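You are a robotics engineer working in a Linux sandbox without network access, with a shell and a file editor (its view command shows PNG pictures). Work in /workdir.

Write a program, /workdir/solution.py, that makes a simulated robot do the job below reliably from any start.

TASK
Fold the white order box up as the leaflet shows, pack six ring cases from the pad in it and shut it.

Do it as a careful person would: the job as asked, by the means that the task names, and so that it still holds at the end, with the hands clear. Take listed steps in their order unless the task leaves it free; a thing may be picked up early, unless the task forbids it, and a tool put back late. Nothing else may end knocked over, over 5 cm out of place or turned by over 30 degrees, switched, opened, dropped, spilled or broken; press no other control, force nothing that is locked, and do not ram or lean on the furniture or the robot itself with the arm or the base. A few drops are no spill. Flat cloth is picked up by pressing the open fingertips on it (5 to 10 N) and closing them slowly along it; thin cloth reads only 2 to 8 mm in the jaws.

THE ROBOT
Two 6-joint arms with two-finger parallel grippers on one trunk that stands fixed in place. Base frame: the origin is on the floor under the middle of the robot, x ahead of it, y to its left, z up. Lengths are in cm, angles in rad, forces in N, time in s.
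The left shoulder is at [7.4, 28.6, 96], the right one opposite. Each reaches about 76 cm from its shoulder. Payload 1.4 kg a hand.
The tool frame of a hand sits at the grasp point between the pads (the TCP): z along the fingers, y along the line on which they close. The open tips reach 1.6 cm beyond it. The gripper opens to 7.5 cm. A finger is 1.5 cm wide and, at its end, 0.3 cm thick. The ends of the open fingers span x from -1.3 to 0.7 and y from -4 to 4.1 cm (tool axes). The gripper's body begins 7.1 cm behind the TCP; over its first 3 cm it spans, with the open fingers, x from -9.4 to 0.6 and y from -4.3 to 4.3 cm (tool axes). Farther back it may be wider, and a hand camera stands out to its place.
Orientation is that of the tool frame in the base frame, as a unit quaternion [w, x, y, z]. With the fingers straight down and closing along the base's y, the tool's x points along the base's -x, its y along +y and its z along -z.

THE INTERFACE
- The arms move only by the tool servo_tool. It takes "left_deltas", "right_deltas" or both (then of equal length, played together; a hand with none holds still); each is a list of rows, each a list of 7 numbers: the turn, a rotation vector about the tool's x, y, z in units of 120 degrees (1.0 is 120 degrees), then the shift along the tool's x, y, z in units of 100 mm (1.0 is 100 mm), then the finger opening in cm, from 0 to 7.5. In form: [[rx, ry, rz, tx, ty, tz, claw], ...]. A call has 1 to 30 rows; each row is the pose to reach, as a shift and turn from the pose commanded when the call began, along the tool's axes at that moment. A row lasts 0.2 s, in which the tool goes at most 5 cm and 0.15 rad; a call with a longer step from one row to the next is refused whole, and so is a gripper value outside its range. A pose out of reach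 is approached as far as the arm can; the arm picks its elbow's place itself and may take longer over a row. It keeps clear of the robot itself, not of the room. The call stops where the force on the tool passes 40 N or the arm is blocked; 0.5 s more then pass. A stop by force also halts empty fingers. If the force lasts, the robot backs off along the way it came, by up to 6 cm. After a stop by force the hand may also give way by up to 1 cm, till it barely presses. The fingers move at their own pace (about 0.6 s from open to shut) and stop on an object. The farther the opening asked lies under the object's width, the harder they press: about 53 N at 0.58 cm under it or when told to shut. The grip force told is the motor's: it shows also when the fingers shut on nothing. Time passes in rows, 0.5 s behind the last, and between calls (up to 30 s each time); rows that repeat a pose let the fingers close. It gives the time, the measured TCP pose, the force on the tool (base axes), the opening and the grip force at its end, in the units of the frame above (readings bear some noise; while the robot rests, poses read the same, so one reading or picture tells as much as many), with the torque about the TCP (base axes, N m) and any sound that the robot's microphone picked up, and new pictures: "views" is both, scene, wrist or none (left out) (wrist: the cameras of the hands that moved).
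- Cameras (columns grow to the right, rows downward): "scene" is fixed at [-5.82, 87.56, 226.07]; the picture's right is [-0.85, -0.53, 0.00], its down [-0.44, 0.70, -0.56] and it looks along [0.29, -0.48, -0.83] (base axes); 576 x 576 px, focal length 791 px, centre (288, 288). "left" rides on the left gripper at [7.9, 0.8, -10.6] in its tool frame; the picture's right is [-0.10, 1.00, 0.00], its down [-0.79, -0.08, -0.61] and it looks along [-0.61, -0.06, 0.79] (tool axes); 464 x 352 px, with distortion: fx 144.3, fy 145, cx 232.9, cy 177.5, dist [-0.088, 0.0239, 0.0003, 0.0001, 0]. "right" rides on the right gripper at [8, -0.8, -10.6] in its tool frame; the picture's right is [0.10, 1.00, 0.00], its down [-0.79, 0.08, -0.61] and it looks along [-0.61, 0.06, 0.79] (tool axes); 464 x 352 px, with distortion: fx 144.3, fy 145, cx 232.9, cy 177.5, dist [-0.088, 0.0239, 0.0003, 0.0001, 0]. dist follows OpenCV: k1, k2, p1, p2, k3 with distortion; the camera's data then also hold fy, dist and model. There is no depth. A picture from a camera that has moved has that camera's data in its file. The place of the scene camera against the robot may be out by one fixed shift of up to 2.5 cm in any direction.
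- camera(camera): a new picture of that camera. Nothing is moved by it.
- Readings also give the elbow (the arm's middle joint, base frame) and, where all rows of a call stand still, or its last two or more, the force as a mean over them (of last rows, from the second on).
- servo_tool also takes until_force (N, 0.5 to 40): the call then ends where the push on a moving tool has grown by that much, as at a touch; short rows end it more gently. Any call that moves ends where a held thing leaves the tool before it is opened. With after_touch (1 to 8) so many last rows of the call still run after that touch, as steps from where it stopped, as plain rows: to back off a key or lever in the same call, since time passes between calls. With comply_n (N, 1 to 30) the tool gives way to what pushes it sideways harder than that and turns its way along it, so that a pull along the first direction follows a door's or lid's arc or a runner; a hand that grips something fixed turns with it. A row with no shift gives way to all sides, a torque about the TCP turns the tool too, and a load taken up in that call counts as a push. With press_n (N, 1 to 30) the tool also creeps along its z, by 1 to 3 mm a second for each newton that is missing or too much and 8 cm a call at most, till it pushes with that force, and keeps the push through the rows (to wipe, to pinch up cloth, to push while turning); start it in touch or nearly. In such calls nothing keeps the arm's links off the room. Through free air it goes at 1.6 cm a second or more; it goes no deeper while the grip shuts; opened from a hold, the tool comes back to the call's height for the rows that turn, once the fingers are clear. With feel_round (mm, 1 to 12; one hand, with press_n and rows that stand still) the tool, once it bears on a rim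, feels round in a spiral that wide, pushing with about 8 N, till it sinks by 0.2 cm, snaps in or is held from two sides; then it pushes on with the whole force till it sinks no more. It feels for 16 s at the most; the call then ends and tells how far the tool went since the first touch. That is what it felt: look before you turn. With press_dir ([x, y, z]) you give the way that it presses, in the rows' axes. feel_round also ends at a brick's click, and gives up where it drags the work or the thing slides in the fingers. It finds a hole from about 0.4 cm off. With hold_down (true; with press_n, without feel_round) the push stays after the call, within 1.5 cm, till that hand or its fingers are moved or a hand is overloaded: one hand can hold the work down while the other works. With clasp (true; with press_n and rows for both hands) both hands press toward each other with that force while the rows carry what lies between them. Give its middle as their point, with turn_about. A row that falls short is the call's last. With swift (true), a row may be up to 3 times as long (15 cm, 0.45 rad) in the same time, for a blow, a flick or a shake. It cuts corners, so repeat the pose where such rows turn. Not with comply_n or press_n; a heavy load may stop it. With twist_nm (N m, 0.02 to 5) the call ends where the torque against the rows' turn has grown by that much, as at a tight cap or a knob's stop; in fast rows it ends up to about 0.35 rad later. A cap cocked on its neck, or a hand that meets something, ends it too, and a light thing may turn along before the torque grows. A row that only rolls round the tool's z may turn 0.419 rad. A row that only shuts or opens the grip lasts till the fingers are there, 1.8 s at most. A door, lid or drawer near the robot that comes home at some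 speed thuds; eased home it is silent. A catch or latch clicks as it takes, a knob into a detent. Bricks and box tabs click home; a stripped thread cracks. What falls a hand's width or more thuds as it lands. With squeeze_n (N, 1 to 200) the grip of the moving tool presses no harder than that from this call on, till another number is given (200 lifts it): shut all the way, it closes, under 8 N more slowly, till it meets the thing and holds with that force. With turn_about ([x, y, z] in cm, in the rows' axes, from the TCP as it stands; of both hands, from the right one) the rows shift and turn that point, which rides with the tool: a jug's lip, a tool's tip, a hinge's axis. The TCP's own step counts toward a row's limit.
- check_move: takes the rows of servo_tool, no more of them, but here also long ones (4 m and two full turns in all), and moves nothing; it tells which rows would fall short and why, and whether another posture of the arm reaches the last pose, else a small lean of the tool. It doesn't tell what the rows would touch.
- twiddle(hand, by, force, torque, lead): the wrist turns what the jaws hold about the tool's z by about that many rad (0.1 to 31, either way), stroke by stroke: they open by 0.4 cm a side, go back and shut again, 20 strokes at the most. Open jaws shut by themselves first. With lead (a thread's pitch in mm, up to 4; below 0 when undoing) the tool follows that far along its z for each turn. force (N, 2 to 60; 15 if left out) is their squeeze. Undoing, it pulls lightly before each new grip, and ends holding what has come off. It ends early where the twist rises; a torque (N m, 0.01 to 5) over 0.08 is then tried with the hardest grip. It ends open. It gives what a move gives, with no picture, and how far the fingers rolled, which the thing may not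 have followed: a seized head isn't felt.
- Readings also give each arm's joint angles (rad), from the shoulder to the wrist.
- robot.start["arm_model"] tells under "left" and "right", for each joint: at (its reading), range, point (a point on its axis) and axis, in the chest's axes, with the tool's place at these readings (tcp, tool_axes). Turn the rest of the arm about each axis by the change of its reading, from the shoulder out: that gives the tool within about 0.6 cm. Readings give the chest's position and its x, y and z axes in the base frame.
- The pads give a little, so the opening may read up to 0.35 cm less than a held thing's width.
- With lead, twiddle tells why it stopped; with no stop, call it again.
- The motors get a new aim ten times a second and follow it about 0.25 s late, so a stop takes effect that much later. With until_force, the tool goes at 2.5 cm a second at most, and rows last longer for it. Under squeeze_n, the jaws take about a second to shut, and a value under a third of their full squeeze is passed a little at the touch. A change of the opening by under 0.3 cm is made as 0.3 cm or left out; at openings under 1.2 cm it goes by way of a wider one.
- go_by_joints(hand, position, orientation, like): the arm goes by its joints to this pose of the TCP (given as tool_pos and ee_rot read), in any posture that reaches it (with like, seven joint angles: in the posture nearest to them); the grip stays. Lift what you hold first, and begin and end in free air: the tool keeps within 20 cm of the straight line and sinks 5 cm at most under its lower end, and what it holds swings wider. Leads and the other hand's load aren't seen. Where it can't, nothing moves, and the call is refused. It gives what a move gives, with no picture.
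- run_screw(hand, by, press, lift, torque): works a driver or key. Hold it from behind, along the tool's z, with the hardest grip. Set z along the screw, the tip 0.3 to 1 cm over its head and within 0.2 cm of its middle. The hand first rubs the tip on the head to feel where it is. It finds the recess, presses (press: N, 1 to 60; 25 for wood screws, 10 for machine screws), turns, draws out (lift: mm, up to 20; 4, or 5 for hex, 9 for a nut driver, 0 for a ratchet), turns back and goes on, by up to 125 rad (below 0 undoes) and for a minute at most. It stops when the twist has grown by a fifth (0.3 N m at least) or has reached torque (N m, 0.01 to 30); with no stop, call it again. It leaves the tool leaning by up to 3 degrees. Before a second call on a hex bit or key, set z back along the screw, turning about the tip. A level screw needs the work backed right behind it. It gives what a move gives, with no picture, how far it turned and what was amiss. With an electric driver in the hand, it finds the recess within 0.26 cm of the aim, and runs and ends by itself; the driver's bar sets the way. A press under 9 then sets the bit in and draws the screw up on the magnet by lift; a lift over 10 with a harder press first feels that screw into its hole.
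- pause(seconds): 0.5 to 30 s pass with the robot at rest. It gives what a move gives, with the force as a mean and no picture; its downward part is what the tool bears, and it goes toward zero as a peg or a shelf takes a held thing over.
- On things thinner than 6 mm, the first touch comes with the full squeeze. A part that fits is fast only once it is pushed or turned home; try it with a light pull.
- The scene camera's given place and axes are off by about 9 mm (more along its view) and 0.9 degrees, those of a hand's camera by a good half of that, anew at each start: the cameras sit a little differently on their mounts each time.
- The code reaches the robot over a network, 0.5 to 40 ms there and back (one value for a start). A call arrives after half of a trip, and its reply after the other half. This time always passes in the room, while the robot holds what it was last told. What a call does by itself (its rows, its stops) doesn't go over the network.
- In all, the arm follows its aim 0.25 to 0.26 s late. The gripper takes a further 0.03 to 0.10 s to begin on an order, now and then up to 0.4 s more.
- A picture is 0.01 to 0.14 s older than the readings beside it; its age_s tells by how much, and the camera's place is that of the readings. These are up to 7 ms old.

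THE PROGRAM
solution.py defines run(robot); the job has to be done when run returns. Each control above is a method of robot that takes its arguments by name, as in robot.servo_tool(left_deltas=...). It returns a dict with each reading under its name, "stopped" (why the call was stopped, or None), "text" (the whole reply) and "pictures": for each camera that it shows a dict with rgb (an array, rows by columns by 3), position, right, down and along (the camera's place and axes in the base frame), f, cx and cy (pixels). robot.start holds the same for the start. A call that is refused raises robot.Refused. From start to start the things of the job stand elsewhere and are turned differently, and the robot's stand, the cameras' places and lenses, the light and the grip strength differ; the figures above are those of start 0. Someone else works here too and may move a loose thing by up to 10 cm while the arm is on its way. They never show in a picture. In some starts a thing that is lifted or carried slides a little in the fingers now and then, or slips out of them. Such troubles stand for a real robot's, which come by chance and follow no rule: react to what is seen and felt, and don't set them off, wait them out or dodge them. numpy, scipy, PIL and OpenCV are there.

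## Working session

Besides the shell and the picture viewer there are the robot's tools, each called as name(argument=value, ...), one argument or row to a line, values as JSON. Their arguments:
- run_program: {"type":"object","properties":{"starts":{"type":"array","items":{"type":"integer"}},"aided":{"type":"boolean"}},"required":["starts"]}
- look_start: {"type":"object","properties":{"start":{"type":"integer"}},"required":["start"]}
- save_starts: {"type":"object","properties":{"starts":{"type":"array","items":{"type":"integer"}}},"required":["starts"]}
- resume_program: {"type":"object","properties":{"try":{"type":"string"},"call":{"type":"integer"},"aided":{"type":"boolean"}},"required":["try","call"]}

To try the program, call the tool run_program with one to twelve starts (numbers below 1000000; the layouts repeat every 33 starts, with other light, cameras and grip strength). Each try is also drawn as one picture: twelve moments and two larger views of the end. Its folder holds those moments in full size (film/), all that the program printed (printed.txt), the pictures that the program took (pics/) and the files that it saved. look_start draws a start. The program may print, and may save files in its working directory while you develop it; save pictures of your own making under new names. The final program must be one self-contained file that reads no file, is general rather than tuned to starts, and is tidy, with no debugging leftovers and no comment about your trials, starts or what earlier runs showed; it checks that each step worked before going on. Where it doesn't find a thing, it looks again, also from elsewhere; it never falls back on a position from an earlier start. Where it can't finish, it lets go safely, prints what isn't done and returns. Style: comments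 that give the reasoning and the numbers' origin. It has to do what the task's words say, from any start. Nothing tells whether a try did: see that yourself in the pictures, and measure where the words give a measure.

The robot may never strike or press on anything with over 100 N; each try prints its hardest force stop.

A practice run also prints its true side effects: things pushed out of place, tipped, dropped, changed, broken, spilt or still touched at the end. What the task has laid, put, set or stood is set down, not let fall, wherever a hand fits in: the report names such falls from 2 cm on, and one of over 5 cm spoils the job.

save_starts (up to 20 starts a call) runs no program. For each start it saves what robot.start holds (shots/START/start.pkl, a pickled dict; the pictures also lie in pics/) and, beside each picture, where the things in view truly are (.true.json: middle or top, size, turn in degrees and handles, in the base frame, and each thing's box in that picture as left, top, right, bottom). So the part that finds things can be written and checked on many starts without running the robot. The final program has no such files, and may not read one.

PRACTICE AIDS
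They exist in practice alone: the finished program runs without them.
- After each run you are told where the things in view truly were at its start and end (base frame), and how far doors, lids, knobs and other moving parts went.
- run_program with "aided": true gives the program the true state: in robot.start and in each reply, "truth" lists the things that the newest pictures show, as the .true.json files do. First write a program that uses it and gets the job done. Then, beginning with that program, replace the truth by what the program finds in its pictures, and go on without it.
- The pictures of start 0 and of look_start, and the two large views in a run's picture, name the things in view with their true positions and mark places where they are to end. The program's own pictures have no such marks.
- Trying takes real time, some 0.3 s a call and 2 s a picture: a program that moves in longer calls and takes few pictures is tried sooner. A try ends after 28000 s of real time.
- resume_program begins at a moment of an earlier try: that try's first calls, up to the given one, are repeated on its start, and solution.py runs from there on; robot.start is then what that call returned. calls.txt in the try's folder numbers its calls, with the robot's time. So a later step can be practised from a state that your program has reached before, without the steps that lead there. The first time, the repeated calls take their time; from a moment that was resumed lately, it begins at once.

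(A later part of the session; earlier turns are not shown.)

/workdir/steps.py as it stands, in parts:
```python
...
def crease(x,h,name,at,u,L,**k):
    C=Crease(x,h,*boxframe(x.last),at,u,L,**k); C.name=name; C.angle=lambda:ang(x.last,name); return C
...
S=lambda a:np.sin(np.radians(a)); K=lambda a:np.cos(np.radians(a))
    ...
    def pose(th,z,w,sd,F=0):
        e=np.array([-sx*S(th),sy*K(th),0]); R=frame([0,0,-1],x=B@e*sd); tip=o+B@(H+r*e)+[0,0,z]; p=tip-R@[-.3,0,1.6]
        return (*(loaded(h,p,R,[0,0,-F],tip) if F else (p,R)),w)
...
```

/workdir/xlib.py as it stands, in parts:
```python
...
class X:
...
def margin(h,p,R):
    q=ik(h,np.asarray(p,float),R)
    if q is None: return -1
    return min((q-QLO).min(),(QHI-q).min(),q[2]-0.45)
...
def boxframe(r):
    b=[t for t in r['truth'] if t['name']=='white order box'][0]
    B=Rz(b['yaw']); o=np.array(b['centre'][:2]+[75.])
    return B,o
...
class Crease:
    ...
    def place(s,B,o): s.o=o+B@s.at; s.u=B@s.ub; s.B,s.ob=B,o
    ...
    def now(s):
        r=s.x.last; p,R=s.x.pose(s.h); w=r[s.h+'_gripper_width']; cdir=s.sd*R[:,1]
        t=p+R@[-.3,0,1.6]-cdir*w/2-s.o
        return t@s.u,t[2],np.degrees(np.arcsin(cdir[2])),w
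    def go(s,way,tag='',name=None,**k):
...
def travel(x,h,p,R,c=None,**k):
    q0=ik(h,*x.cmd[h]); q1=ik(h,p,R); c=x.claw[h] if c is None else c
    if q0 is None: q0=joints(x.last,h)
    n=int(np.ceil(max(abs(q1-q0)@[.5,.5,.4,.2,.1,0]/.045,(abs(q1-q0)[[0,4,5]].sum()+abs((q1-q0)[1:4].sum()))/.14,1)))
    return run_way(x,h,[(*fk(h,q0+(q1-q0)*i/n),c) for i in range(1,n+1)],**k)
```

run_program(
  starts=[11,32],
  aided=true,
)

```text
start 11: the program ran to its end; ended at 139 s after 85 calls; force stops 1, the hardest at 40 N; side effects: none; picture: runs/038_start11/film.png
truly, at the start (base frame, cm): white order box middle [46.7, 11.7, 75.1], turned 11.0 degrees; ring case middle [47.0, -24.7, 76.9], turned -17.0 degrees; white order box inside top [46.6, 11.8, 75.3], turned 11.0 degrees; ring case middle [44.4, -32.8, 76.9], turned -22.0 degrees; ring case middle [49.6, -16.6, 76.9], turned -14.0 degrees; ring case middle [42.0, -14.2, 76.9], turned -21.0 degrees; ring case middle [36.8, -30.4, 76.9], turned -15.0 degrees; ring case middle [39.4, -22.3, 76.9], turned -13.0 degrees; white order box left front ear middle [36.4, -1.3, 75.1], turned to -0.0 degrees (shut 90.0, open 0.0); white order box left side middle [34.3, 9.2, 75.1], turned to 0.0 degrees (shut 90.0, open 0.0); white order box left back ear middle [32.2, 19.6, 75.1], turned to 0.0 degrees (shut 90.0, open 0.0); white order box front wall middle [48.7, 1.3, 75.1], turned to -0.0 degrees (shut 90.0, open 0.0); white order box wall top middle [49.3, -1.5, 75.1], turned to 0.0 degrees (shut 90.0, open 0.0); white order box inner wall middle [49.8, -4.2, 75.1], turned to 0.0 degrees (shut 90.0, open 0.0); pad middle [43.2, -23.5, 75.3], turned -18.0 degrees; white order box back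 wall middle [44.6, 22.1, 75.1], turned to -0.0 degrees (shut 90.0, open 0.0)
truly, at the end (base frame, cm): white order box middle [48.8, 9.9, 75.2], turned 12.0 degrees; ring case middle [47.0, -24.7, 76.9], turned -17.0 degrees; white order box inside top [48.7, 10.1, 75.3], turned 12.0 degrees; ring case middle [44.4, -32.8, 76.9], turned -22.0 degrees; ring case middle [49.6, -16.6, 76.9], turned -14.0 degrees; ring case middle [42.0, -14.2, 76.9], turned -21.0 degrees; ring case middle [36.8, -30.4, 76.9], turned -15.0 degrees; ring case middle [39.4, -22.3, 76.9], turned -13.0 degrees; white order box lid flap middle [42.5, 39.6, 75.2], turned to 0.1 degrees (shut 90.0, open 0.0); white order box lid middle [44.5, 30.2, 75.1], turned to 0.0 degrees (shut 90.0, open 0.0); white order box left lid wing middle [33.1, 28.1, 75.2], turned to 0.1 degrees (shut 90.0, open 0.0); white order box right lid wing middle [55.8, 32.9, 75.2], turned to 0.4 degrees (shut 90.0, open 0.0); white order box back wall middle [46.6, 20.3, 75.2], turned to -0.0 degrees (shut 90.0, open 0.0); perforated flask middle [55.5, 62.0, 82.5], turned -90.0 degrees; white order box left back ear middle [34.3, 17.7, 75.2], turned to 0.5 degrees (shut 90.0, open 0.0); white order box right back ear middle [58.9, 22.8, 75.2], turned to 0.2 degrees (shut 90.0, open 0.0)
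truly, parts that move: white order box left front ear turns from 90 (shut) to 0 (open) degrees: -0 at the start, -0 to 0.7 on the way, 0.5 at the end; white order box left side turns from 90 (shut) to 0 (open) degrees: 0 at the start, 0 to 8.6 on the way, 0 at the end; white order box left back ear turns from 90 (shut) to 0 (open) degrees: 0 at the start, 0 to 0.8 on the way, 0.5 at the end; white order box front wall turns from 90 (shut) to 0 (open) degrees: -0 at the start, -0 to 1.1 on the way, 0.2 at the end; white order box wall top turns from 90 (shut) to 0 (open) degrees: 0 at the start, 0 to 0 on the way, -0 at the end; white order box inner wall turns from 90 (shut) to 0 (open) degrees: 0 at the start, -0.1 to 0 on the way, -0.1 at the end; white order box back wall turns from 90 (shut) to 0 (open) degrees: -0 at the start, -0 to 0.3 on the way, -0 at the end; white order box left lid wing turns from 90 (shut) to 0 (open) degrees: 0 at the start, 0 to 0.1 on the way, 0.1 at the end
96.2 u 0.89 z 0.10 al -3.8 w 3.49 Fz 11.3 g 0.0 ang 0.1 moved [ 0.  -0.1]
pivot t 98.1 u 0.75 z 0.12 al 4.1 w 3.46 Fz 11.0 g 0.1 ang 0.1 moved [ 0.  -0.1]
RES lid flap {'F': 12, 'da': 0, 'a': np.float64(0.5), 'off': 0.9, 'w1': 1.2, 'H': 0} g 0.0 0.1 ang 0.1
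down t 101.6 u -0.13 z 0.08 al -2.7 w 5.18 Fz 14.8 g 0.1 ang 0.1 moved [0. 0.]
close t 102.7 u 1.31 z 0.05 al -4.3 w 3.10 Fz 14.6 g 0.3 ang 0.2 moved [ 0.1 -0.1]
pivot t 104.6 u 1.17 z 0.08 al 3.9 w 3.10 Fz 15.9 g 0.0 ang 0.1 moved [ 0.1 -0.1]
RES lid flap {'F': 16, 'da': 0, 'a': np.float64(0.9), 'off': 0.9, 'w1': 1.2, 'H': 0} g 0.3 0.0 ang 0.1
down t 108.1 u -0.22 z 0.07 al -2.6 w 5.18 Fz 15.1 g 0.0 ang 0.1 moved [0. 0.]
close t 109.2 u 0.57 z 0.03 al -3.4 w 3.82 Fz 15.0 g 1.2 ang 0.3 moved [0.  0.1]
pivot t 111.1 u 0.46 z 0.04 al 4.4 w 3.78 Fz 15.0 g 0.0 ang 0.1 moved [0.  0.1]
RES lid flap {'F': 16, 'da': 0, 'a': np.float64(0.2), 'off': 0.9, 'w1': 1.2, 'H': 0} g 1.2 0.0 ang 0.1
down t 114.6 u -0.98 z 0.01 al -1.8 w 6.16 Fz 13.0 g 0.0 ang 0.1 moved [0. 0.]
STOP stopped in row 2 (left hand): the force on the tool passed its limit at 40 N (the readings are from after the stop); the commanded pose is now the measured one []
close t 115.4 u 0.77 z 0.31 al -2.5 w 3.56 Fz -0.6 g 0.0 ang 1.4 moved [ 0.1 -0.3]
pivot t 117.3 u 0.68 z 0.03 al 5.8 w 3.53 Fz 18.5 g 0.0 ang 0.1 moved [ 0.1 -0.3]
RES lid flap {'F': 16, 'da': 0, 'a': np.float64(0.5), 'off': 0.9, 'w1': 2.2, 'H': 0} g 0.0 0.0 ang 0.1
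down t 120.8 u -0.62 z 0.09 al -3.4 w 5.26 Fz 16.7 g 0.1 ang 0.1 moved [0. 0.]
close t 121.9 u 0.59 z 0.02 al -3.9 w 3.56 Fz 17.0 g 0.9 ang 0.2 moved [ 0.  -0.1]
pivot t 123.8 u 0.66 z 0.06 al 4.9 w 3.53 Fz 16.6 g 0.1 ang 0.1 moved [ 0.  -0.1]
RES lid flap {'F': 16, 'da': 0, 'a': np.float64(0.5), 'off': 0.9, 'w1': 1.2, 'H': 2} g 0.9 0.1 ang 0.1
down t 127.3 u 0.38 z 0.03 al -2.7 w 5.22 Fz 16.8 g 0.0 ang 0.1 moved [0. 0.]
close t 128.4 u 0.94 z 0.01 al -3.8 w 3.49 Fz 16.3 g 0.1 ang 0.0 moved [-0.1  0.3]
pivot t 130.3 u 0.75 z 0.02 al 4.4 w 3.49 Fz 16.7 g 0.1 ang 0.1 moved [-0.1  0.3]
RES lid flap {'F': 16, 'da': 0, 'a': np.float64(0.5), 'off': 1.5, 'w1': 1.2, 'H': 0} g 0.1 0.1 ang 0.1
down t 133.8 u -0.21 z 0.21 al -3.8 w 5.15 Fz 13.6 g 0.0 ang 0.0 moved [0. 0.]
close t 134.9 u 1.20 z 0.09 al -4.6 w 3.06 Fz 12.7 g 0.1 ang 0.0 moved [0.  0.2]
pivot t 136.8 u 1.22 z 0.09 al 3.6 w 3.02 Fz 13.1 g 0.0 ang 0.0 moved [0.  0.2]
RES lid flap {'F': 12, 'da': -1, 'a': np.float64(0.9), 'off': 0.9, 'w1': 1.2, 'H': 0} g 0.1 0.0 ang 0.0

start 32: the program ran to its end; ended at 144 s after 85 calls; force stops 1, the hardest at 40 N; side effects: none; picture: runs/038_start32/film.png
truly, at the start (base frame, cm): white order box middle [39.9, 22.5, 75.1], turned 18.0 degrees; ring case middle [42.0, -10.2, 76.9], turned 117.0 degrees; white order box inside top [39.8, 22.7, 75.3], turned 18.0 degrees; ring case middle [49.9, -6.9, 76.9], turned 115.0 degrees; ring case middle [31.1, -6.0, 76.9], turned 116.0 degrees; ring case middle [39.0, -2.8, 76.9], turned 113.0 degrees; ring case middle [34.2, -13.4, 76.9], turned 109.0 degrees; ring case middle [46.8, 0.5, 76.9], turned 108.0 degrees; pad middle [40.5, -6.5, 75.3], turned 112.0 degrees; white order box left side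 middle [27.9, 18.7, 75.1], turned to 0.0 degrees (shut 90.0, open 0.0); white order box left front ear middle [31.1, 8.5, 75.1], turned to -0.0 degrees (shut 90.0, open 0.0); white order box front wall middle [43.1, 12.4, 75.1], turned to -0.0 degrees (shut 90.0, open 0.0); pink mould half middle [37.5, -30.0, 75.8], turned -84.0 degrees; white order box wall top middle [44.0, 9.8, 75.1], turned to 0.0 degrees (shut 90.0, open 0.0); white order box left back ear middle [24.7, 28.8, 75.1], turned to 0.0 degrees (shut 90.0, open 0.0); white order box inner wall middle [44.8, 7.1, 75.1], turned to 0.0 degrees (shut 90.0, open 0.0)
truly, at the end (base frame, cm): white order box middle [41.9, 20.4, 75.2], turned 18.0 degrees; ring case middle [42.1, -11.2, 76.9], turned 115.0 degrees; white order box inside top [41.8, 20.6, 75.3], turned 18.0 degrees; ring case middle [50.1, -8.3, 76.9], turned 112.0 degrees; ring case middle [31.5, -6.6, 76.9], turned 113.0 degrees; ring case middle [39.4, -3.7, 76.9], turned 111.0 degrees; ring case middle [34.1, -14.2, 76.9], turned 106.0 degrees; ring case middle [47.4, -0.8, 76.9], turned 105.0 degrees; white order box lid flap middle [32.3, 49.2, 75.2], turned to 0.1 degrees (shut 90.0, open 0.0); white order box lid middle [35.4, 40.1, 75.2], turned to -0.0 degrees (shut 90.0, open 0.0); white order box left lid wing middle [24.3, 36.7, 75.2], turned to 0.1 degrees (shut 90.0, open 0.0); white order box right lid wing middle [46.3, 44.0, 75.2], turned to 0.6 degrees (shut 90.0, open 0.0); white order box back wall middle [38.5, 30.5, 75.2], turned to 0.0 degrees (shut 90.0, open 0.0); pad middle [40.8, -7.9, 75.3], turned 108.0 degrees; white order box left back ear middle [26.6, 26.5, 75.2], turned to 0.3 degrees (shut 90.0, open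 0.0); white order box right back ear middle [50.5, 34.4, 75.2], turned to 0.1 degrees (shut 90.0, open 0.0)
truly, parts that move: white order box left side turns from 90 (shut) to 0 (open) degrees: 0 at the start, 0 to 8.3 on the way, 0 at the end; white order box left front ear turns from 90 (shut) to 0 (open) degrees: -0 at the start, -0 to 0.7 on the way, 0.6 at the end; white order box front wall turns from 90 (shut) to 0 (open) degrees: -0 at the start, -0 to 0.8 on the way, 0.1 at the end; white order box wall top turns from 90 (shut) to 0 (open) degrees: 0 at the start, -0.1 to 0 on the way, -0 at the end; white order box left back ear turns from 90 (shut) to 0 (open) degrees: 0 at the start, 0 to 0.7 on the way, 0.3 at the end; white order box inner wall turns from 90 (shut) to 0 (open) degrees: 0 at the start, -0.1 to 0 on the way, -0.1 at the end; white order box back wall turns from 90 (shut) to 0 (open) degrees: -0 at the start, -0 to 0.2 on the way, 0 at the end; white order box left lid wing turns from 90 (shut) to 0 (open) degrees: 0 at the start, 0 to 0.1 on the way, 0.1 at the end
': 16, 'da': 2, 'a': np.float64(0.5), 'off': 0.9, 'w1': 1.2, 'H': 0} g 16.4 15.9 ang 9.1
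down t 98.8 u -0.26 z 0.36 al -3.2 w 5.15 Fz 16.0 g 0.0 ang 0.4 moved [0. 0.]
close t 99.9 u 1.02 z 0.28 al -3.5 w 3.62 Fz 13.6 g 3.9 ang 0.6 moved [ 0.1 -0.1]
pivot t 101.9 u 0.89 z 0.33 al 4.4 w 3.62 Fz 14.2 g 3.9 ang 6.7 moved [ 0.1 -0.1]
RES lid flap {'F': 12, 'da': 0, 'a': np.float64(0.5), 'off': 0.9, 'w1': 1.2, 'H': 0} g 3.9 3.9 ang 6.7
down t 105.4 u -0.25 z 0.28 al -3.0 w 5.17 Fz 19.1 g 0.0 ang 0.2 moved [0. 0.]
close t 106.5 u 1.41 z 0.25 al -4.0 w 3.20 Fz 17.5 g 7.6 ang 0.6 moved [ 0.1 -0.2]
pivot t 108.5 u 1.32 z 0.25 al 4.1 w 3.06 Fz 16.6 g 0.1 ang 0.0 moved [ 0.1 -0.2]
RES lid flap {'F': 16, 'da': 0, 'a': np.float64(0.9), 'off': 0.9, 'w1': 1.2, 'H': 0} g 7.6 0.1 ang 0.0
down t 112.0 u -0.29 z 0.31 al -3.5 w 5.15 Fz 18.9 g 0.0 ang 0.1 moved [0. 0.]
close t 113.1 u 0.77 z 0.23 al -3.2 w 3.84 Fz 18.4 g 5.3 ang 0.2 moved [0. 0.]
pivot t 115.1 u 0.68 z 0.24 al 4.5 w 3.82 Fz 18.6 g 4.3 ang 7.2 moved [0. 0.]
RES lid flap {'F': 16, 'da': 0, 'a': np.float64(0.2), 'off': 0.9, 'w1': 1.2, 'H': 0} g 5.3 4.3 ang 7.2
down t 118.6 u -1.12 z 0.23 al -2.3 w 6.22 Fz 18.8 g 0.1 ang 0.9 moved [0. 0.]
close t 119.7 u 0.81 z 0.22 al -3.5 w 3.65 Fz 17.7 g 7.1 ang 0.7 moved [ 0.2 -0.2]
pivot t 121.7 u 0.77 z 0.25 al 5.0 w 3.65 Fz 19.7 g 7.0 ang 8.7 moved [ 0.2 -0.2]
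RES lid flap {'F': 16, 'da': 0, 'a': np.float64(0.5), 'off': 0.9, 'w1': 2.2, 'H': 0} g 7.1 7.0 ang 8.7
down t 125.2 u -0.51 z 0.30 al -3.4 w 5.23 Fz 18.8 g 0.2 ang 0.1 moved [0. 0.]
close t 126.4 u 0.86 z 0.22 al -3.8 w 3.58 Fz 19.8 g 4.1 ang 0.5 moved [ 0.1 -0.1]
pivot t 128.3 u 0.88 z 0.21 al 4.5 w 3.52 Fz 17.8 g 0.1 ang 0.1 moved [ 0.1 -0.1]
RES lid flap {'F': 16, 'da': 0, 'a': np.float64(0.5), 'off': 0.9, 'w1': 1.2, 'H': 2} g 4.1 0.1 ang 0.1
down t 131.8 u 0.23 z 0.31 al -3.4 w 5.22 Fz 18.2 g 0.1 ang 0.1 moved [0. 0.]
close t 133.0 u 1.25 z 0.26 al -4.0 w 3.50 Fz 17.6 g 0.0 ang 0.1 moved [0. 0.]
pivot t 134.9 u 1.10 z 0.23 al 3.9 w 3.49 Fz 19.2 g 0.1 ang 0.1 moved [0. 0.]
RES lid flap {'F': 16, 'da': 0, 'a': np.float64(0.5), 'off': 1.5, 'w1': 1.2, 'H': 0} g 0.0 0.1 ang 0.1
down t 138.4 u -0.33 z 0.41 al -4.2 w 5.18 Fz 14.2 g 0.0 ang 0.2 moved [0. 0.]
close t 139.6 u 1.49 z 0.28 al -4.4 w 3.10 Fz 13.9 g 1.4 ang 0.1 moved [ 0.1 -0.1]
pivot t 141.6 u 1.42 z 0.30 al 3.9 w 3.07 Fz 14.4 g 0.1 ang 0.1 moved [ 0.1 -0.1]
RES lid flap {'F': 12, 'da': -1, 'a': np.float64(0.9), 'off': 0.9, 'w1': 1.2, 'H': 0} g 1.4 0.1 ang 0.1
```

```bash
cd /workdir; for r in runs/038*; do echo $r; cat $r/printed.txt | cut -c1-150; done
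```

```text
runs/038_start11
left side -1 0.21621342343419503
down t 5.5 u 0.06 z 0.21 al -2.3 w 6.08 Fz 15.5 g 0.0 ang 0.0 moved [0. 0.]
close t 6.7 u 0.63 z 0.23 al -3.1 w 4.46 Fz 16.7 g 4.5 ang 0.4 moved [-0.1 -0.1]
pivot t 8.6 u 0.60 z 0.21 al 4.9 w 4.39 Fz 13.9 g 0.0 ang 0.0 moved [-0.1 -0.1]
RES left side {'F': 16, 'da': 0, 'a': np.float64(0.5), 'off': 0.9, 'w1': 1.2, 'H': 0} g 4.5 0.0 ang 0.0
down t 12.1 u 0.01 z 0.42 al -4.0 w 6.16 Fz 13.8 g 0.0 ang 0.1 moved [0. 0.]
close t 13.2 u 0.98 z 0.32 al -4.2 w 4.43 Fz 16.4 g 0.0 ang 0.0 moved [-0.2 -0.1]
pivot t 15.1 u 0.85 z 0.23 al 3.6 w 4.43 Fz 14.4 g 0.0 ang 0.0 moved [-0.2 -0.1]
RES left side {'F': 16, 'da': -2, 'a': np.float64(0.5), 'off': 0.9, 'w1': 1.2, 'H': 0} g 0.0 0.0 ang 0.0
down t 18.6 u -0.10 z 0.21 al -0.5 w 6.08 Fz 16.3 g 0.1 ang 0.1 moved [0. 0.]
close t 19.7 u 0.65 z 0.20 al -2.2 w 4.54 Fz 16.3 g 4.5 ang 0.0 moved [0.2 0. ]
pivot t 21.6 u 0.60 z 0.24 al 5.5 w 4.54 Fz 15.6 g 4.1 ang 7.4 moved [0.2 0. ]
RES left side {'F': 16, 'da': 2, 'a': np.float64(0.5), 'off': 0.9, 'w1': 1.2, 'H': 0} g 4.5 4.1 ang 7.4
down t 25.1 u -0.14 z 0.26 al -2.4 w 6.12 Fz 11.8 g 0.1 ang 0.1 moved [0. 0.]
close t 26.2 u 0.66 z 0.26 al -3.3 w 4.46 Fz 12.4 g 3.6 ang 0.6 moved [0. 0.]
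pivot t 28.1 u 0.58 z 0.26 al 4.8 w 4.43 Fz 10.9 g 0.1 ang 0.0 moved [0. 0.]
RES left side {'F': 12, 'da': 0, 'a': np.float64(0.5), 'off': 0.9, 'w1': 1.2, 'H': 0} g 3.6 0.1 ang 0.0
down t 31.6 u 0.06 z 0.21 al -2.4 w 6.08 Fz 17.4 g 0.0 ang 0.1 moved [0. 0.]
close t 32.7 u 1.16 z 0.22 al -3.6 w 4.07 Fz 17.1 g 3.4 ang -0.0 moved [0.2 0. ]
pivot t 34.6 u 1.09 z 0.19 al 4.5 w 4.00 Fz 15.1 g 0.0 ang 0.0 moved [0.2 0. ]
RES left side {'F': 16, 'da': 0, 'a': np.float64(0.9), 'off': 0.9, 'w1': 1.2, 'H': 0} g 3.4 0.0 ang 0.0
down t 38.1 u -0.02 z 0.21 al -2.4 w 6.12 Fz 16.8 g 0.0 ang 0.0 moved [0. 0.]
close t 39.2 u 0.42 z 0.23 al -3.0 w 4.82 Fz 16.6 g 6.2 ang 0.0 moved [-0.1 -0.1]
pivot t 41.1 u 0.31 z 0.19 al 5.3 w 4.79 Fz 15.5 g 5.4 ang 8.2 moved [-0.1 -0.1]
RES left side {'F': 16, 'da': 0, 'a': np.float64(0.2), 'off': 0.9, 'w1': 1.2, 'H': 0} g 6.2 5.4 ang 8.2
down t 44.6 u -0.89 z 0.22 al -1.9 w 6.98 Fz 15.7 g 0.0 ang 0.1 moved [0. 0.]
close t 45.7 u 0.55 z 0.20 al -3.1 w 4.57 Fz 15.7 g 9.7 ang 0.6 moved [0.2 0. ]
pivot t 47.6 u 0.52 z 0.21 al 5.1 w 4.54 Fz 15.2 g 9.5 ang 8.6 moved [0.2 0. ]
RES left side {'F': 16, 'da': 0, 'a': np.float64(0.5), 'off': 0.9, 'w1': 2.2, 'H': 0} g 9.7 9.5 ang 8.6
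down t 51.1 u -0.63 z 0.26 al -2.8 w 6.16 Fz 14.7 g 0.2 ang 0.1 moved [0. 0.]
close t 52.2 u 0.59 z 0.27 al -3.5 w 4.54 Fz 16.4 g 5.5 ang 0.6 moved [0.3 0.1]
pivot t 54.1 u 0.57 z 0.21 al 4.9 w 4.54 Fz 15.3 g 4.5 ang 8.3 moved [0.3 0.1]
RES left side {'F': 16, 'da': 0, 'a': np.float64(0.5), 'off': 0.9, 'w1': 1.2, 'H': 2} g 5.5 4.5 ang 8.3
down t 57.7 u 0.55 z 0.17 al -2.2 w 6.12 Fz 16.3 g 0.1 ang 0.0 moved [0. 0.]
close t 58.8 u 0.85 z 0.24 al -3.2 w 4.46 Fz 15.4 g 3.7 ang 0.0 moved [-0.4 -0.2]
pivot t 60.7 u 0.73 z 0.19 al 4.8 w 4.39 Fz 15.7 g 0.1 ang 0.0 moved [-0.4 -0.2]
RES left side {'F': 16, 'da': 0, 'a': np.float64(0.5), 'off': 1.5, 'w1': 1.2, 'H': 0} g 3.7 0.1 ang 0.0
down t 64.2 u -0.03 z 0.32 al -2.9 w 6.12 Fz 12.0 g 0.0 ang 0.1 moved [0. 0.]
close t 65.3 u 1.07 z 0.25 al -3.6 w 4.10 Fz 12.7 g 4.2 ang -0.0 moved [-0.3 -0.1]
pivot t 67.2 u 0.98 z 0.25 al 5.0 w 4.00 Fz 11.0 g 0.0 ang 0.0 moved [-0.3 -0.1]
RES left side {'F': 12, 'da': -1, 'a': np.float64(0.9), 'off': 0.9, 'w1': 1.2, 'H': 0} g 4.2 0.0 ang 0.0
lid flap 1 0.7225597963560422
down t 75.5 u -0.00 z 0.03 al -2.3 w 5.18 Fz 14.8 g 0.0 ang 0.0 moved [0. 0.]
close t 76.7 u 0.89 z 0.04 al -3.7 w 3.49 Fz 14.0 g 0.7 ang 0.1 moved [0.  0.1]
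pivot t 78.6 u 0.81 z 0.07 al 4.2 w 3.46 Fz 15.5 g 0.1 ang 0.1 moved [0.  0.1]
RES lid flap {'F': 16, 'da': 0, 'a': np.float64(0.5), 'off': 0.9, 'w1': 1.2, 'H': 0} g 0.7 0.1 ang 0.1
down t 82.0 u -0.11 z 0.26 al -4.6 w 5.18 Fz 15.9 g 0.2 ang 0.1 moved [0. 0.]
close t 83.2 u 0.99 z 0.07 al -4.5 w 3.49 Fz 14.9 g 0.0 ang 0.0 moved [-0.1  0.2]
pivot t 85.1 u 0.88 z 0.06 al 3.8 w 3.49 Fz 15.1 g 0.1 ang 0.1 moved [-0.1  0.2]
RES lid flap {'F': 16, 'da': -2, 'a': np.float64(0.5), 'off': 0.9, 'w1': 1.2, 'H': 0} g 0.0 0.1 ang 0.1
down t 88.5 u -0.05 z -0.00 al -1.3 w 5.15 Fz 15.0 g 0.0 ang 0.1 moved [0. 0.]
close t 89.7 u 0.61 z 0.00 al -2.9 w 3.64 Fz 15.3 g 5.0 ang 0.4 moved [ 0.1 -0.1]
pivot t 91.6 u 0.57 z 0.08 al 5.4 w 3.53 Fz 14.9 g 0.1 ang 0.1 moved [ 0.1 -0.1]
RES lid flap {'F': 16, 'da': 2, 'a': np.float64(0.5), 'off': 0.9, 'w1': 1.2, 'H': 0} g 5.0 0.1 ang 0.1
down t 95.0 u -0.27 z 0.13 al -2.7 w 5.18 Fz 12.2 g 0.0 ang 0.1 moved [0. 0.]
close t 96.2 u 0.89 z 0.10 al -3.8 w 3.49 Fz 11.3 g 0.0 ang 0.1 moved [ 0.  -0.1]
pivot t 98.1 u 0.75 z 0.12 al 4.1 w 3.46 Fz 11.0 g 0.1 ang 0.1 moved [ 0.  -0.1]
RES lid flap {'F': 12, 'da': 0, 'a': np.float64(0.5), 'off': 0.9, 'w1': 1.2, 'H': 0} g 0.0 0.1 ang 0.1
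down t 101.6 u -0.13 z 0.08 al -2.7 w 5.18 Fz 14.8 g 0.1 ang 0.1 moved [0. 0.]
close t 102.7 u 1.31 z 0.05 al -4.3 w 3.10 Fz 14.6 g 0.3 ang 0.2 moved [ 0.1 -0.1]
pivot t 104.6 u 1.17 z 0.08 al 3.9 w 3.10 Fz 15.9 g 0.0 ang 0.1 moved [ 0.1 -0.1]
RES lid flap {'F': 16, 'da': 0, 'a': np.float64(0.9), 'off': 0.9, 'w1': 1.2, 'H': 0} g 0.3 0.0 ang 0.1
down t 108.1 u -0.22 z 0.07 al -2.6 w 5.18 Fz 15.1 g 0.0 ang 0.1 moved [0. 0.]
close t 109.2 u 0.57 z 0.03 al -3.4 w 3.82 Fz 15.0 g 1.2 ang 0.3 moved [0.  0.1]
pivot t 111.1 u 0.46 z 0.04 al 4.4 w 3.78 Fz 15.0 g 0.0 ang 0.1 moved [0.  0.1]
RES lid flap {'F': 16, 'da': 0, 'a': np.float64(0.2), 'off': 0.9, 'w1': 1.2, 'H': 0} g 1.2 0.0 ang 0.1
down t 114.6 u -0.98 z 0.01 al -1.8 w 6.16 Fz 13.0 g 0.0 ang 0.1 moved [0. 0.]
STOP stopped in row 2 (left hand): the force on the tool passed its limit at 40 N (the readings are from after the stop); the commanded pose is now th
close t 115.4 u 0.77 z 0.31 al -2.5 w 3.56 Fz -0.6 g 0.0 ang 1.4 moved [ 0.1 -0.3]
pivot t 117.3 u 0.68 z 0.03 al 5.8 w 3.53 Fz 18.5 g 0.0 ang 0.1 moved [ 0.1 -0.3]
RES lid flap {'F': 16, 'da': 0, 'a': np.float64(0.5), 'off': 0.9, 'w1': 2.2, 'H': 0} g 0.0 0.0 ang 0.1
down t 120.8 u -0.62 z 0.09 al -3.4 w 5.26 Fz 16.7 g 0.1 ang 0.1 moved [0. 0.]
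close t 121.9 u 0.59 z 0.02 al -3.9 w 3.56 Fz 17.0 g 0.9 ang 0.2 moved [ 0.  -0.1]
pivot t 123.8 u 0.66 z 0.06 al 4.9 w 3.53 Fz 16.6 g 0.1 ang 0.1 moved [ 0.  -0.1]
RES lid flap {'F': 16, 'da': 0, 'a': np.float64(0.5), 'off': 0.9, 'w1': 1.2, 'H': 2} g 0.9 0.1 ang 0.1
down t 127.3 u 0.38 z 0.03 al -2.7 w 5.22 Fz 16.8 g 0.0 ang 0.1 moved [0. 0.]
close t 128.4 u 0.94 z 0.01 al -3.8 w 3.49 Fz 16.3 g 0.1 ang 0.0 moved [-0.1  0.3]
pivot t 130.3 u 0.75 z 0.02 al 4.4 w 3.49 Fz 16.7 g 0.1 ang 0.1 moved [-0.1  0.3]
RES lid flap {'F': 16, 'da': 0, 'a': np.float64(0.5), 'off': 1.5, 'w1': 1.2, 'H': 0} g 0.1 0.1 ang 0.1
down t 133.8 u -0.21 z 0.21 al -3.8 w 5.15 Fz 13.6 g 0.0 ang 0.0 moved [0. 0.]
close t 134.9 u 1.20 z 0.09 al -4.6 w 3.06 Fz 12.7 g 0.1 ang 0.0 moved [0.  0.2]
pivot t 136.8 u 1.22 z 0.09 al 3.6 w 3.02 Fz 13.1 g 0.0 ang 0.0 moved [0.  0.2]
RES lid flap {'F': 12, 'da': -1, 'a': np.float64(0.9), 'off': 0.9, 'w1': 1.2, 'H': 0} g 0.1 0.0 ang 0.0
runs/038_start32
left side -1 0.5274203242905158
down t 5.4 u 0.11 z 0.15 al -1.8 w 6.08 Fz 14.9 g 0.0 ang 0.0 moved [0. 0.]
close t 6.5 u 0.78 z 0.13 al -2.4 w 4.51 Fz 14.9 g 1.7 ang -0.0 moved [-0.2  0. ]
pivot t 8.5 u 0.68 z 0.13 al 5.7 w 4.46 Fz 14.8 g 0.0 ang 0.0 moved [-0.2  0. ]
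RES left side {'F': 16, 'da': 0, 'a': np.float64(0.5), 'off': 0.9, 'w1': 1.2, 'H': 0} g 1.7 0.0 ang 0.0
down t 12.0 u 0.08 z 0.34 al -3.9 w 6.06 Fz 16.3 g 0.1 ang 0.1 moved [0. 0.]
close t 13.2 u 1.34 z 0.15 al -2.7 w 4.46 Fz 16.7 g 0.0 ang 0.0 moved [-0.2 -0.1]
pivot t 15.1 u 1.30 z 0.14 al 5.7 w 4.45 Fz 15.9 g 0.1 ang 0.0 moved [-0.2 -0.1]
RES left side {'F': 16, 'da': -2, 'a': np.float64(0.5), 'off': 0.9, 'w1': 1.2, 'H': 0} g 0.0 0.1 ang 0.0
down t 18.6 u -0.08 z 0.09 al -0.7 w 6.06 Fz 17.1 g 0.0 ang 0.1 moved [0. 0.]
close t 19.8 u 0.58 z 0.08 al -1.7 w 4.61 Fz 16.1 g 7.5 ang -0.0 moved [0.1 0.1]
pivot t 21.9 u 0.50 z 0.14 al 6.7 w 4.59 Fz 12.7 g 7.1 ang 8.2 moved [0.1 0.1]
RES left side {'F': 16, 'da': 2, 'a': np.float64(0.5), 'off': 0.9, 'w1': 1.2, 'H': 0} g 7.5 7.1 ang 8.2
down t 25.7 u -0.16 z 0.19 al -2.1 w 6.14 Fz 11.8 g 0.2 ang 0.1 moved [0. 0.]
close t 26.8 u 0.78 z 0.15 al -2.6 w 4.46 Fz 12.0 g 1.5 ang 0.5 moved [ 0.  -0.1]
pivot t 28.8 u 0.66 z 0.14 al 5.9 w 4.45 Fz 10.9 g 0.1 ang 0.0 moved [ 0.  -0.1]
RES left side {'F': 12, 'da': 0, 'a': np.float64(0.5), 'off': 0.9, 'w1': 1.2, 'H': 0} g 1.5 0.1 ang 0.0
down t 32.3 u 0.03 z 0.15 al -2.1 w 6.08 Fz 15.7 g 0.0 ang 0.1 moved [0. 0.]
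close t 33.4 u 1.18 z 0.12 al -2.7 w 4.06 Fz 16.6 g 4.5 ang 0.0 moved [ 0.  -0.1]
pivot t 35.4 u 1.12 z 0.14 al 5.7 w 3.97 Fz 13.9 g 0.1 ang 0.0 moved [ 0.  -0.1]
RES left side {'F': 16, 'da': 0, 'a': np.float64(0.9), 'off': 0.9, 'w1': 1.2, 'H': 0} g 4.5 0.1 ang 0.0
down t 38.9 u -0.00 z 0.15 al -2.1 w 6.10 Fz 15.6 g 0.2 ang 0.1 moved [0. 0.]
close t 40.1 u 0.53 z 0.12 al -2.3 w 4.74 Fz 14.7 g 2.2 ang -0.0 moved [-0.2 -0.2]
pivot t 42.0 u 0.44 z 0.11 al 6.0 w 4.69 Fz 13.6 g 0.0 ang 0.6 moved [-0.2 -0.2]
RES left side {'F': 16, 'da': 0, 'a': np.float64(0.2), 'off': 0.9, 'w1': 1.2, 'H': 0} g 2.2 0.0 ang 0.6
down t 45.5 u -1.02 z 0.11 al -1.6 w 6.99 Fz 15.0 g 0.0 ang 0.6 moved [0. 0.]
STOP stopped in row 2 (left hand): the force on the tool passed its limit at 40 N (the readings are from after the stop); the commanded pose is now th
close t 46.4 u 0.59 z 0.27 al -1.7 w 4.88 Fz 1.0 g 0.0 ang 1.3 moved [0.3 0.1]
pivot t 48.5 u 0.75 z 0.12 al 7.1 w 4.35 Fz 15.3 g 0.2 ang 0.0 moved [0.2 0. ]
RES left side {'F': 16, 'da': 0, 'a': np.float64(0.5), 'off': 0.9, 'w1': 2.2, 'H': 0} g 0.0 0.2 ang 0.0
down t 52.2 u -0.51 z 0.26 al -3.0 w 6.16 Fz 17.0 g 0.0 ang 0.1 moved [0. 0.]
close t 53.4 u 0.47 z 0.12 al -2.6 w 4.62 Fz 17.4 g 9.2 ang 0.0 moved [-0.2 -0.2]
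pivot t 55.4 u 0.53 z 0.12 al 6.3 w 4.59 Fz 15.4 g 7.3 ang 8.3 moved [-0.2 -0.2]
RES left side {'F': 16, 'da': 0, 'a': np.float64(0.5), 'off': 0.9, 'w1': 1.2, 'H': 2} g 9.2 7.3 ang 8.3
down t 58.9 u 0.35 z 0.16 al -2.2 w 6.11 Fz 17.8 g 0.0 ang 0.1 moved [0. 0.]
close t 60.0 u 0.93 z 0.13 al -2.8 w 4.40 Fz 16.1 g 0.0 ang 0.0 moved [-0.3 -0.2]
pivot t 62.0 u 0.80 z 0.10 al 5.3 w 4.42 Fz 15.3 g 0.0 ang 0.0 moved [-0.3 -0.2]
RES left side {'F': 16, 'da': 0, 'a': np.float64(0.5), 'off': 1.5, 'w1': 1.2, 'H': 0} g 0.0 0.0 ang 0.0
down t 65.5 u -0.15 z 0.28 al -3.1 w 6.16 Fz 12.1 g 0.1 ang 0.1 moved [0. 0.]
close t 66.6 u 1.21 z 0.17 al -3.2 w 4.05 Fz 12.6 g 0.0 ang 0.0 moved [-0.2  0. ]
pivot t 68.6 u 1.14 z 0.14 al 5.4 w 4.05 Fz 11.1 g 0.2 ang 0.0 moved [-0.2  0. ]
RES left side {'F': 12, 'da': -1, 'a': np.float64(0.9), 'off': 0.9, 'w1': 1.2, 'H': 0} g 0.0 0.2 ang 0.0
lid flap 1 1.0164996846709062
down t 78.8 u -0.09 z 0.29 al -2.8 w 5.18 Fz 20.8 g 0.1 ang 0.0 moved [0. 0.]
close t 80.0 u 1.05 z 0.25 al -3.5 w 3.55 Fz 17.2 g 4.6 ang 0.2 moved [ 0.  -0.1]
pivot t 81.9 u 0.99 z 0.27 al 4.6 w 3.55 Fz 19.2 g 4.3 ang 7.1 moved [ 0.  -0.1]
RES lid flap {'F': 16, 'da': 0, 'a': np.float64(0.5), 'off': 0.9, 'w1': 1.2, 'H': 0} g 4.6 4.3 ang 7.1
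down t 85.5 u -0.28 z 0.46 al -4.9 w 5.14 Fz 18.9 g 0.1 ang 0.1 moved [0. 0.]
close t 86.7 u 1.18 z 0.28 al -4.2 w 3.52 Fz 17.5 g 0.1 ang 0.0 moved [0.  0.2]
pivot t 88.6 u 1.13 z 0.30 al 3.9 w 3.52 Fz 18.5 g 0.2 ang 0.1 moved [0.  0.1]
RES lid flap {'F': 16, 'da': -2, 'a': np.float64(0.5), 'off': 0.9, 'w1': 1.2, 'H': 0} g 0.1 0.2 ang 0.1
down t 92.2 u -0.24 z 0.21 al -1.9 w 5.20 Fz 19.0 g 0.0 ang 0.1 moved [0. 0.]
close t 93.3 u 0.78 z 0.21 al -3.0 w 3.78 Fz 19.3 g 16.4 ang 1.0 moved [ 0.1 -0.3]
pivot t 95.3 u 0.70 z 0.27 al 5.5 w 3.78 Fz 18.3 g 15.9 ang 9.1 moved [ 0.1 -0.3]
RES lid flap {'F': 16, 'da': 2, 'a': np.float64(0.5), 'off': 0.9, 'w1': 1.2, 'H': 0} g 16.4 15.9 ang 9.1
down t 98.8 u -0.26 z 0.36 al -3.2 w 5.15 Fz 16.0 g 0.0 ang 0.4 moved [0. 0.]
close t 99.9 u 1.02 z 0.28 al -3.5 w 3.62 Fz 13.6 g 3.9 ang 0.6 moved [ 0.1 -0.1]
pivot t 101.9 u 0.89 z 0.33 al 4.4 w 3.62 Fz 14.2 g 3.9 ang 6.7 moved [ 0.1 -0.1]
RES lid flap {'F': 12, 'da': 0, 'a': np.float64(0.5), 'off': 0.9, 'w1': 1.2, 'H': 0} g 3.9 3.9 ang 6.7
down t 105.4 u -0.25 z 0.28 al -3.0 w 5.17 Fz 19.1 g 0.0 ang 0.2 moved [0. 0.]
close t 106.5 u 1.41 z 0.25 al -4.0 w 3.20 Fz 17.5 g 7.6 ang 0.6 moved [ 0.1 -0.2]
pivot t 108.5 u 1.32 z 0.25 al 4.1 w 3.06 Fz 16.6 g 0.1 ang 0.0 moved [ 0.1 -0.2]
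RES lid flap {'F': 16, 'da': 0, 'a': np.float64(0.9), 'off': 0.9, 'w1': 1.2, 'H': 0} g 7.6 0.1 ang 0.0
down t 112.0 u -0.29 z 0.31 al -3.5 w 5.15 Fz 18.9 g 0.0 ang 0.1 moved [0. 0.]
close t 113.1 u 0.77 z 0.23 al -3.2 w 3.84 Fz 18.4 g 5.3 ang 0.2 moved [0. 0.]
pivot t 115.1 u 0.68 z 0.24 al 4.5 w 3.82 Fz 18.6 g 4.3 ang 7.2 moved [0. 0.]
RES lid flap {'F': 16, 'da': 0, 'a': np.float64(0.2), 'off': 0.9, 'w1': 1.2, 'H': 0} g 5.3 4.3 ang 7.2
down t 118.6 u -1.12 z 0.23 al -2.3 w 6.22 Fz 18.8 g 0.1 ang 0.9 moved [0. 0.]
close t 119.7 u 0.81 z 0.22 al -3.5 w 3.65 Fz 17.7 g 7.1 ang 0.7 moved [ 0.2 -0.2]
pivot t 121.7 u 0.77 z 0.25 al 5.0 w 3.65 Fz 19.7 g 7.0 ang 8.7 moved [ 0.2 -0.2]
RES lid flap {'F': 16, 'da': 0, 'a': np.float64(0.5), 'off': 0.9, 'w1': 2.2, 'H': 0} g 7.1 7.0 ang 8.7
down t 125.2 u -0.51 z 0.30 al -3.4 w 5.23 Fz 18.8 g 0.2 ang 0.1 moved [0. 0.]
close t 126.4 u 0.86 z 0.22 al -3.8 w 3.58 Fz 19.8 g 4.1 ang 0.5 moved [ 0.1 -0.1]
pivot t 128.3 u 0.88 z 0.21 al 4.5 w 3.52 Fz 17.8 g 0.1 ang 0.1 moved [ 0.1 -0.1]
RES lid flap {'F': 16, 'da': 0, 'a': np.float64(0.5), 'off': 0.9, 'w1': 1.2, 'H': 2} g 4.1 0.1 ang 0.1
down t 131.8 u 0.23 z 0.31 al -3.4 w 5.22 Fz 18.2 g 0.1 ang 0.1 moved [0. 0.]
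close t 133.0 u 1.25 z 0.26 al -4.0 w 3.50 Fz 17.6 g 0.0 ang 0.1 moved [0. 0.]
pivot t 134.9 u 1.10 z 0.23 al 3.9 w 3.49 Fz 19.2 g 0.1 ang 0.1 moved [0. 0.]
RES lid flap {'F': 16, 'da': 0, 'a': np.float64(0.5), 'off': 1.5, 'w1': 1.2, 'H': 0} g 0.0 0.1 ang 0.1
down t 138.4 u -0.33 z 0.41 al -4.2 w 5.18 Fz 14.2 g 0.0 ang 0.2 moved [0. 0.]
close t 139.6 u 1.49 z 0.28 al -4.4 w 3.10 Fz 13.9 g 1.4 ang 0.1 moved [ 0.1 -0.1]
pivot t 141.6 u 1.42 z 0.30 al 3.9 w 3.07 Fz 14.4 g 0.1 ang 0.1 moved [ 0.1 -0.1]
RES lid flap {'F': 12, 'da': -1, 'a': np.float64(0.9), 'off': 0.9, 'w1': 1.2, 'H': 0} g 1.4 0.1 ang 0.1
```

```bash
cd /workdir
cat >> xlib.py <<'EOF'
import builtins
_LOG=open('log.txt','w',buffering=1)
def print(*a,**k): builtins.print(*a,file=_LOG,**k)
EOF
cat > exp15.py <<'EOF'
def lift6(C,F=16,amax=9,da=0,a=.5,off=.9,w1=1.2,H=0,dal=None,st=7):
    x=C.x; P=C.pose; h=C.h; L=C.L
    C.place(*boxframe(x.last)); th=C.angle(); e=L*K(th); w=min(7.5,e+w1); hh=.3+L*S(th)*0
    A=lambda w:-np.degrees(np.arcsin(hh/w))+da
    O=lambda z,w,F=0,u=0:P(e+off+u,z,A(w),w,-1,F=F,on=0,H=H if F else 0)
    way=[O(z,w) for z in(2.5,1.5,1.5,.7,.1)]+[O(0,w,f*F) for f in(.35,.7,1,1)]
    C.go(way,'')
    w2=e-a
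    r=C.go([O(0,w2,F,-(w-w2)/2)]*3,''); g=r[h+'_grasp_force']
    C.place(*boxframe(x.last))
    u,z,al,w0=C.now(); a=e-w0; u-=a; dal=-al
    r=C.go([P(u+a*K(t)-.15*S(t),.15+a*S(t)+.15*K(t),t-dal,w2,F=F) for t in list(np.arange(dal,amax,st))+[amax]*6],'')
    print('RES',C.name,'F',F,'da',da,'a',round(e-w2,1),'off',off,'H',H,'g',g,r[h+'_grasp_force'],'ang',th,C.angle())
    C.go([P(u+a*K(amax),.3+a*S(amax),amax-dal,min(7.5,w2+1),F=F/3),P(u-.3,1,0,7.5),P(u-.5,2,0,7.5)],'')
def run(robot):
    x=X(robot); h='left'
    x.last=robot.camera(camera='scene'); x.last={**robot.start,**x.last}
    for name,at,u,L in(('left front ear',(-12.3,-7.82),(0,-1),6.18),('left back ear',(-12.3,7.82),(0,1),5.53)):
        C=crease(x,h,name,at,u,L); print(name,C.sd,margin(h,*C.pose(0,.3,30,4)[:2]))
        if min(margin(h,*C.pose(0,.3,a,4)[:2]) for a in(-9,30))<0.02: continue
        travel(x,h,*C.pose(0,10,0,7.5),views='both')
        for k in({},{'da':-2},{'da':2},{'F':10,'H':2},{'H':2,'da':1,'F':6},{'H':2,'da':3},{'H':2,'da':1,'amax':30}):
            lift6(C,**k)
        C.go([C.pose(0,10,0,7.5)],'end',views='wrist')
EOF
cat xlib.py steps.py exp15.py > solution.py
```

```text
(no output)
```

run_program(
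  starts=[11,7],
  aided=true,
)

```text
start 11: the program ran to its end; ended at 104 s after 61 calls; force stops 0; side effects: none; picture: runs/039_start11/film.png
truly, at the start (base frame, cm): white order box middle [46.7, 11.7, 75.1], turned 11.0 degrees; ring case middle [47.0, -24.7, 76.9], turned -17.0 degrees; white order box inside top [46.6, 11.8, 75.3], turned 11.0 degrees; ring case middle [44.4, -32.8, 76.9], turned -22.0 degrees; ring case middle [49.6, -16.6, 76.9], turned -14.0 degrees; ring case middle [42.0, -14.2, 76.9], turned -21.0 degrees; ring case middle [36.8, -30.4, 76.9], turned -15.0 degrees; ring case middle [39.4, -22.3, 76.9], turned -13.0 degrees; white order box left front ear middle [36.4, -1.3, 75.1], turned to -0.0 degrees (shut 90.0, open 0.0); white order box left side middle [34.3, 9.2, 75.1], turned to 0.0 degrees (shut 90.0, open 0.0); white order box left back ear middle [32.2, 19.6, 75.1], turned to 0.0 degrees (shut 90.0, open 0.0); white order box front wall middle [48.7, 1.3, 75.1], turned to -0.0 degrees (shut 90.0, open 0.0); white order box wall top middle [49.3, -1.5, 75.1], turned to 0.0 degrees (shut 90.0, open 0.0); white order box inner wall middle [49.8, -4.2, 75.1], turned to 0.0 degrees (shut 90.0, open 0.0); pad middle [43.2, -23.5, 75.3], turned -18.0 degrees; white order box back wall middle [44.6, 22.1, 75.1], turned to -0.0 degrees (shut 90.0, open 0.0)
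truly, at the end (base frame, cm): white order box middle [47.1, 12.2, 75.1], turned 13.0 degrees; ring case middle [47.0, -24.7, 76.9], turned -17.0 degrees; white order box inside top [47.1, 12.4, 75.3], turned 13.0 degrees; ring case middle [44.4, -32.8, 76.9], turned -22.0 degrees; ring case middle [49.6, -16.6, 76.9], turned -14.0 degrees; ring case middle [42.0, -14.2, 76.9], turned -21.0 degrees; ring case middle [36.8, -30.4, 76.9], turned -15.0 degrees; ring case middle [39.4, -22.3, 76.9], turned -13.0 degrees; white order box left back ear middle [32.5, 19.8, 75.5], turned to 7.8 degrees (shut 90.0, open 0.0); white order box left lid wing middle [31.2, 30.2, 75.2], turned to 0.2 degrees (shut 90.0, open 0.0); white order box left side middle [34.8, 9.5, 75.2], turned to 0.0 degrees (shut 90.0, open 0.0); white order box back wall middle [44.8, 22.6, 75.2], turned to 0.0 degrees (shut 90.0, open 0.0); white order box lid middle [42.6, 32.4, 75.2], turned to -0.0 degrees (shut 90.0, open 0.0); white order box left front ear middle [37.1, -1.0, 75.6], turned to 9.7 degrees (shut 90.0, open 0.0); white order box lid flap middle [40.5, 41.9, 75.1], turned to 0.0 degrees (shut 90.0, open 0.0); white order box right back ear middle [57.1, 25.3, 75.2], turned to 0.2 degrees (shut 90.0, open 0.0)
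truly, parts that move: white order box left front ear turns from 90 (shut) to 0 (open) degrees: -0 at the start, -0 to 30 on the way, 9.7 at the end; white order box left side turns from 90 (shut) to 0 (open) degrees: 0 at the start, -0.2 to 0 on the way, 0 at the end; white order box left back ear turns from 90 (shut) to 0 (open) degrees: 0 at the start, 0 to 29.3 on the way, 7.8 at the end; white order box front wall turns from 90 (shut) to 0 (open) degrees: -0 at the start, -0 to 0.3 on the way, 0 at the end; white order box wall top turns from 90 (shut) to 0 (open) degrees: 0 at the start, 0 to 0 on the way, -0 at the end; white order box inner wall turns from 90 (shut) to 0 (open) degrees: 0 at the start, 0 to 0 on the way, 0 at the end; white order box back wall turns from 90 (shut) to 0 (open) degrees: -0 at the start, -0.1 to 0.2 on the way, 0 at the end; white order box right front ear turns from 90 (shut) to 0 (open) degrees: 0.3 at the start, 0.3 to 0.3 on the way, 0.3 at the end

start 7: the program ran to its end; ended at 102 s after 61 calls; force stops 0; side effects: none; picture: runs/039_start7/film.png
truly, at the start (base frame, cm): white order box middle [41.9, 16.0, 75.1], turned -8.0 degrees; ring case middle [40.6, -24.7, 76.9], turned 99.0 degrees; white order box inside top [41.9, 16.2, 75.3], turned -8.0 degrees; ring case middle [48.9, -23.0, 76.9], turned 107.0 degrees; ring case middle [57.2, -21.2, 76.9], turned 105.0 degrees; ring case middle [55.5, -13.4, 76.9], turned 98.0 degrees; ring case middle [38.9, -16.9, 76.9], turned 106.0 degrees; ring case middle [47.2, -15.1, 76.9], turned 103.0 degrees; white order box left front ear middle [27.9, 7.2, 75.1], turned to -0.0 degrees (shut 90.0, open 0.0); white order box left side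 middle [29.4, 17.8, 75.1], turned to 0.0 degrees (shut 90.0, open 0.0); white order box front wall middle [40.4, 5.5, 75.1], turned to -0.0 degrees (shut 90.0, open 0.0); white order box wall top middle [40.0, 2.7, 75.1], turned to 0.0 degrees (shut 90.0, open 0.0); white order box inner wall middle [39.6, 0.0, 75.1], turned to 0.0 degrees (shut 90.0, open 0.0); white order box left back ear middle [30.9, 28.3, 75.1], turned to 0.0 degrees (shut 90.0, open 0.0); white order box back wall middle [43.4, 26.5, 75.1], turned to -0.0 degrees (shut 90.0, open 0.0); white order box right front ear middle [52.8, 3.6, 75.1], turned to -0.0 degrees (shut 90.0, open 0.0)
truly, at the end (base frame, cm): white order box middle [44.1, 17.1, 75.2], turned -5.0 degrees; ring case middle [40.6, -24.7, 76.9], turned 99.0 degrees; white order box inside top [44.1, 17.2, 75.3], turned -5.0 degrees; ring case middle [48.9, -23.0, 76.9], turned 107.0 degrees; ring case middle [57.2, -21.2, 76.9], turned 105.0 degrees; ring case middle [55.5, -13.4, 76.9], turned 98.0 degrees; ring case middle [38.9, -16.9, 76.9], turned 106.0 degrees; ring case middle [47.2, -15.1, 76.9], turned 103.0 degrees; white order box left back ear middle [32.5, 28.6, 75.5], turned to 7.5 degrees (shut 90.0, open 0.0); white order box left lid wing middle [34.3, 39.0, 75.2], turned to 0.1 degrees (shut 90.0, open 0.0); white order box left side middle [31.6, 18.1, 75.2], turned to -0.0 degrees (shut 90.0, open 0.0); white order box back wall middle [45.0, 27.7, 75.1], turned to 0.0 degrees (shut 90.0, open 0.0); white order box lid middle [45.9, 37.7, 75.1], turned to -0.0 degrees (shut 90.0, open 0.0); white order box left front ear middle [30.7, 7.5, 75.7], turned to 11.3 degrees (shut 90.0, open 0.0); white order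 box lid flap middle [46.7, 47.3, 75.2], turned to 0.0 degrees (shut 90.0, open 0.0); white order box right back ear middle [57.6, 26.6, 75.2], turned to 0.3 degrees (shut 90.0, open 0.0)
truly, parts that move: white order box left front ear turns from 90 (shut) to 0 (open) degrees: -0 at the start, -0 to 32.7 on the way, 11.3 at the end; white order box left side turns from 90 (shut) to 0 (open) degrees: 0 at the start, -0.5 to 0 on the way, -0 at the end; white order box front wall turns from 90 (shut) to 0 (open) degrees: -0 at the start, -0.1 to 0.9 on the way, -0.1 at the end; white order box wall top turns from 90 (shut) to 0 (open) degrees: 0 at the start, 0 to 0.2 on the way, 0.2 at the end; white order box inner wall turns from 90 (shut) to 0 (open) degrees: 0 at the start, 0 to 0.2 on the way, 0.2 at the end; white order box left back ear turns from 90 (shut) to 0 (open) degrees: 0 at the start, 0 to 28.8 on the way, 7.5 at the end; white order box back wall turns from 90 (shut) to 0 (open) degrees: -0 at the start, -0.4 to 0.2 on the way, 0 at the end; white order box right front ear turns from 90 (shut) to 0 (open) degrees: -0 at the start, -0 to 0.8 on the way, 0.6 at the end
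```

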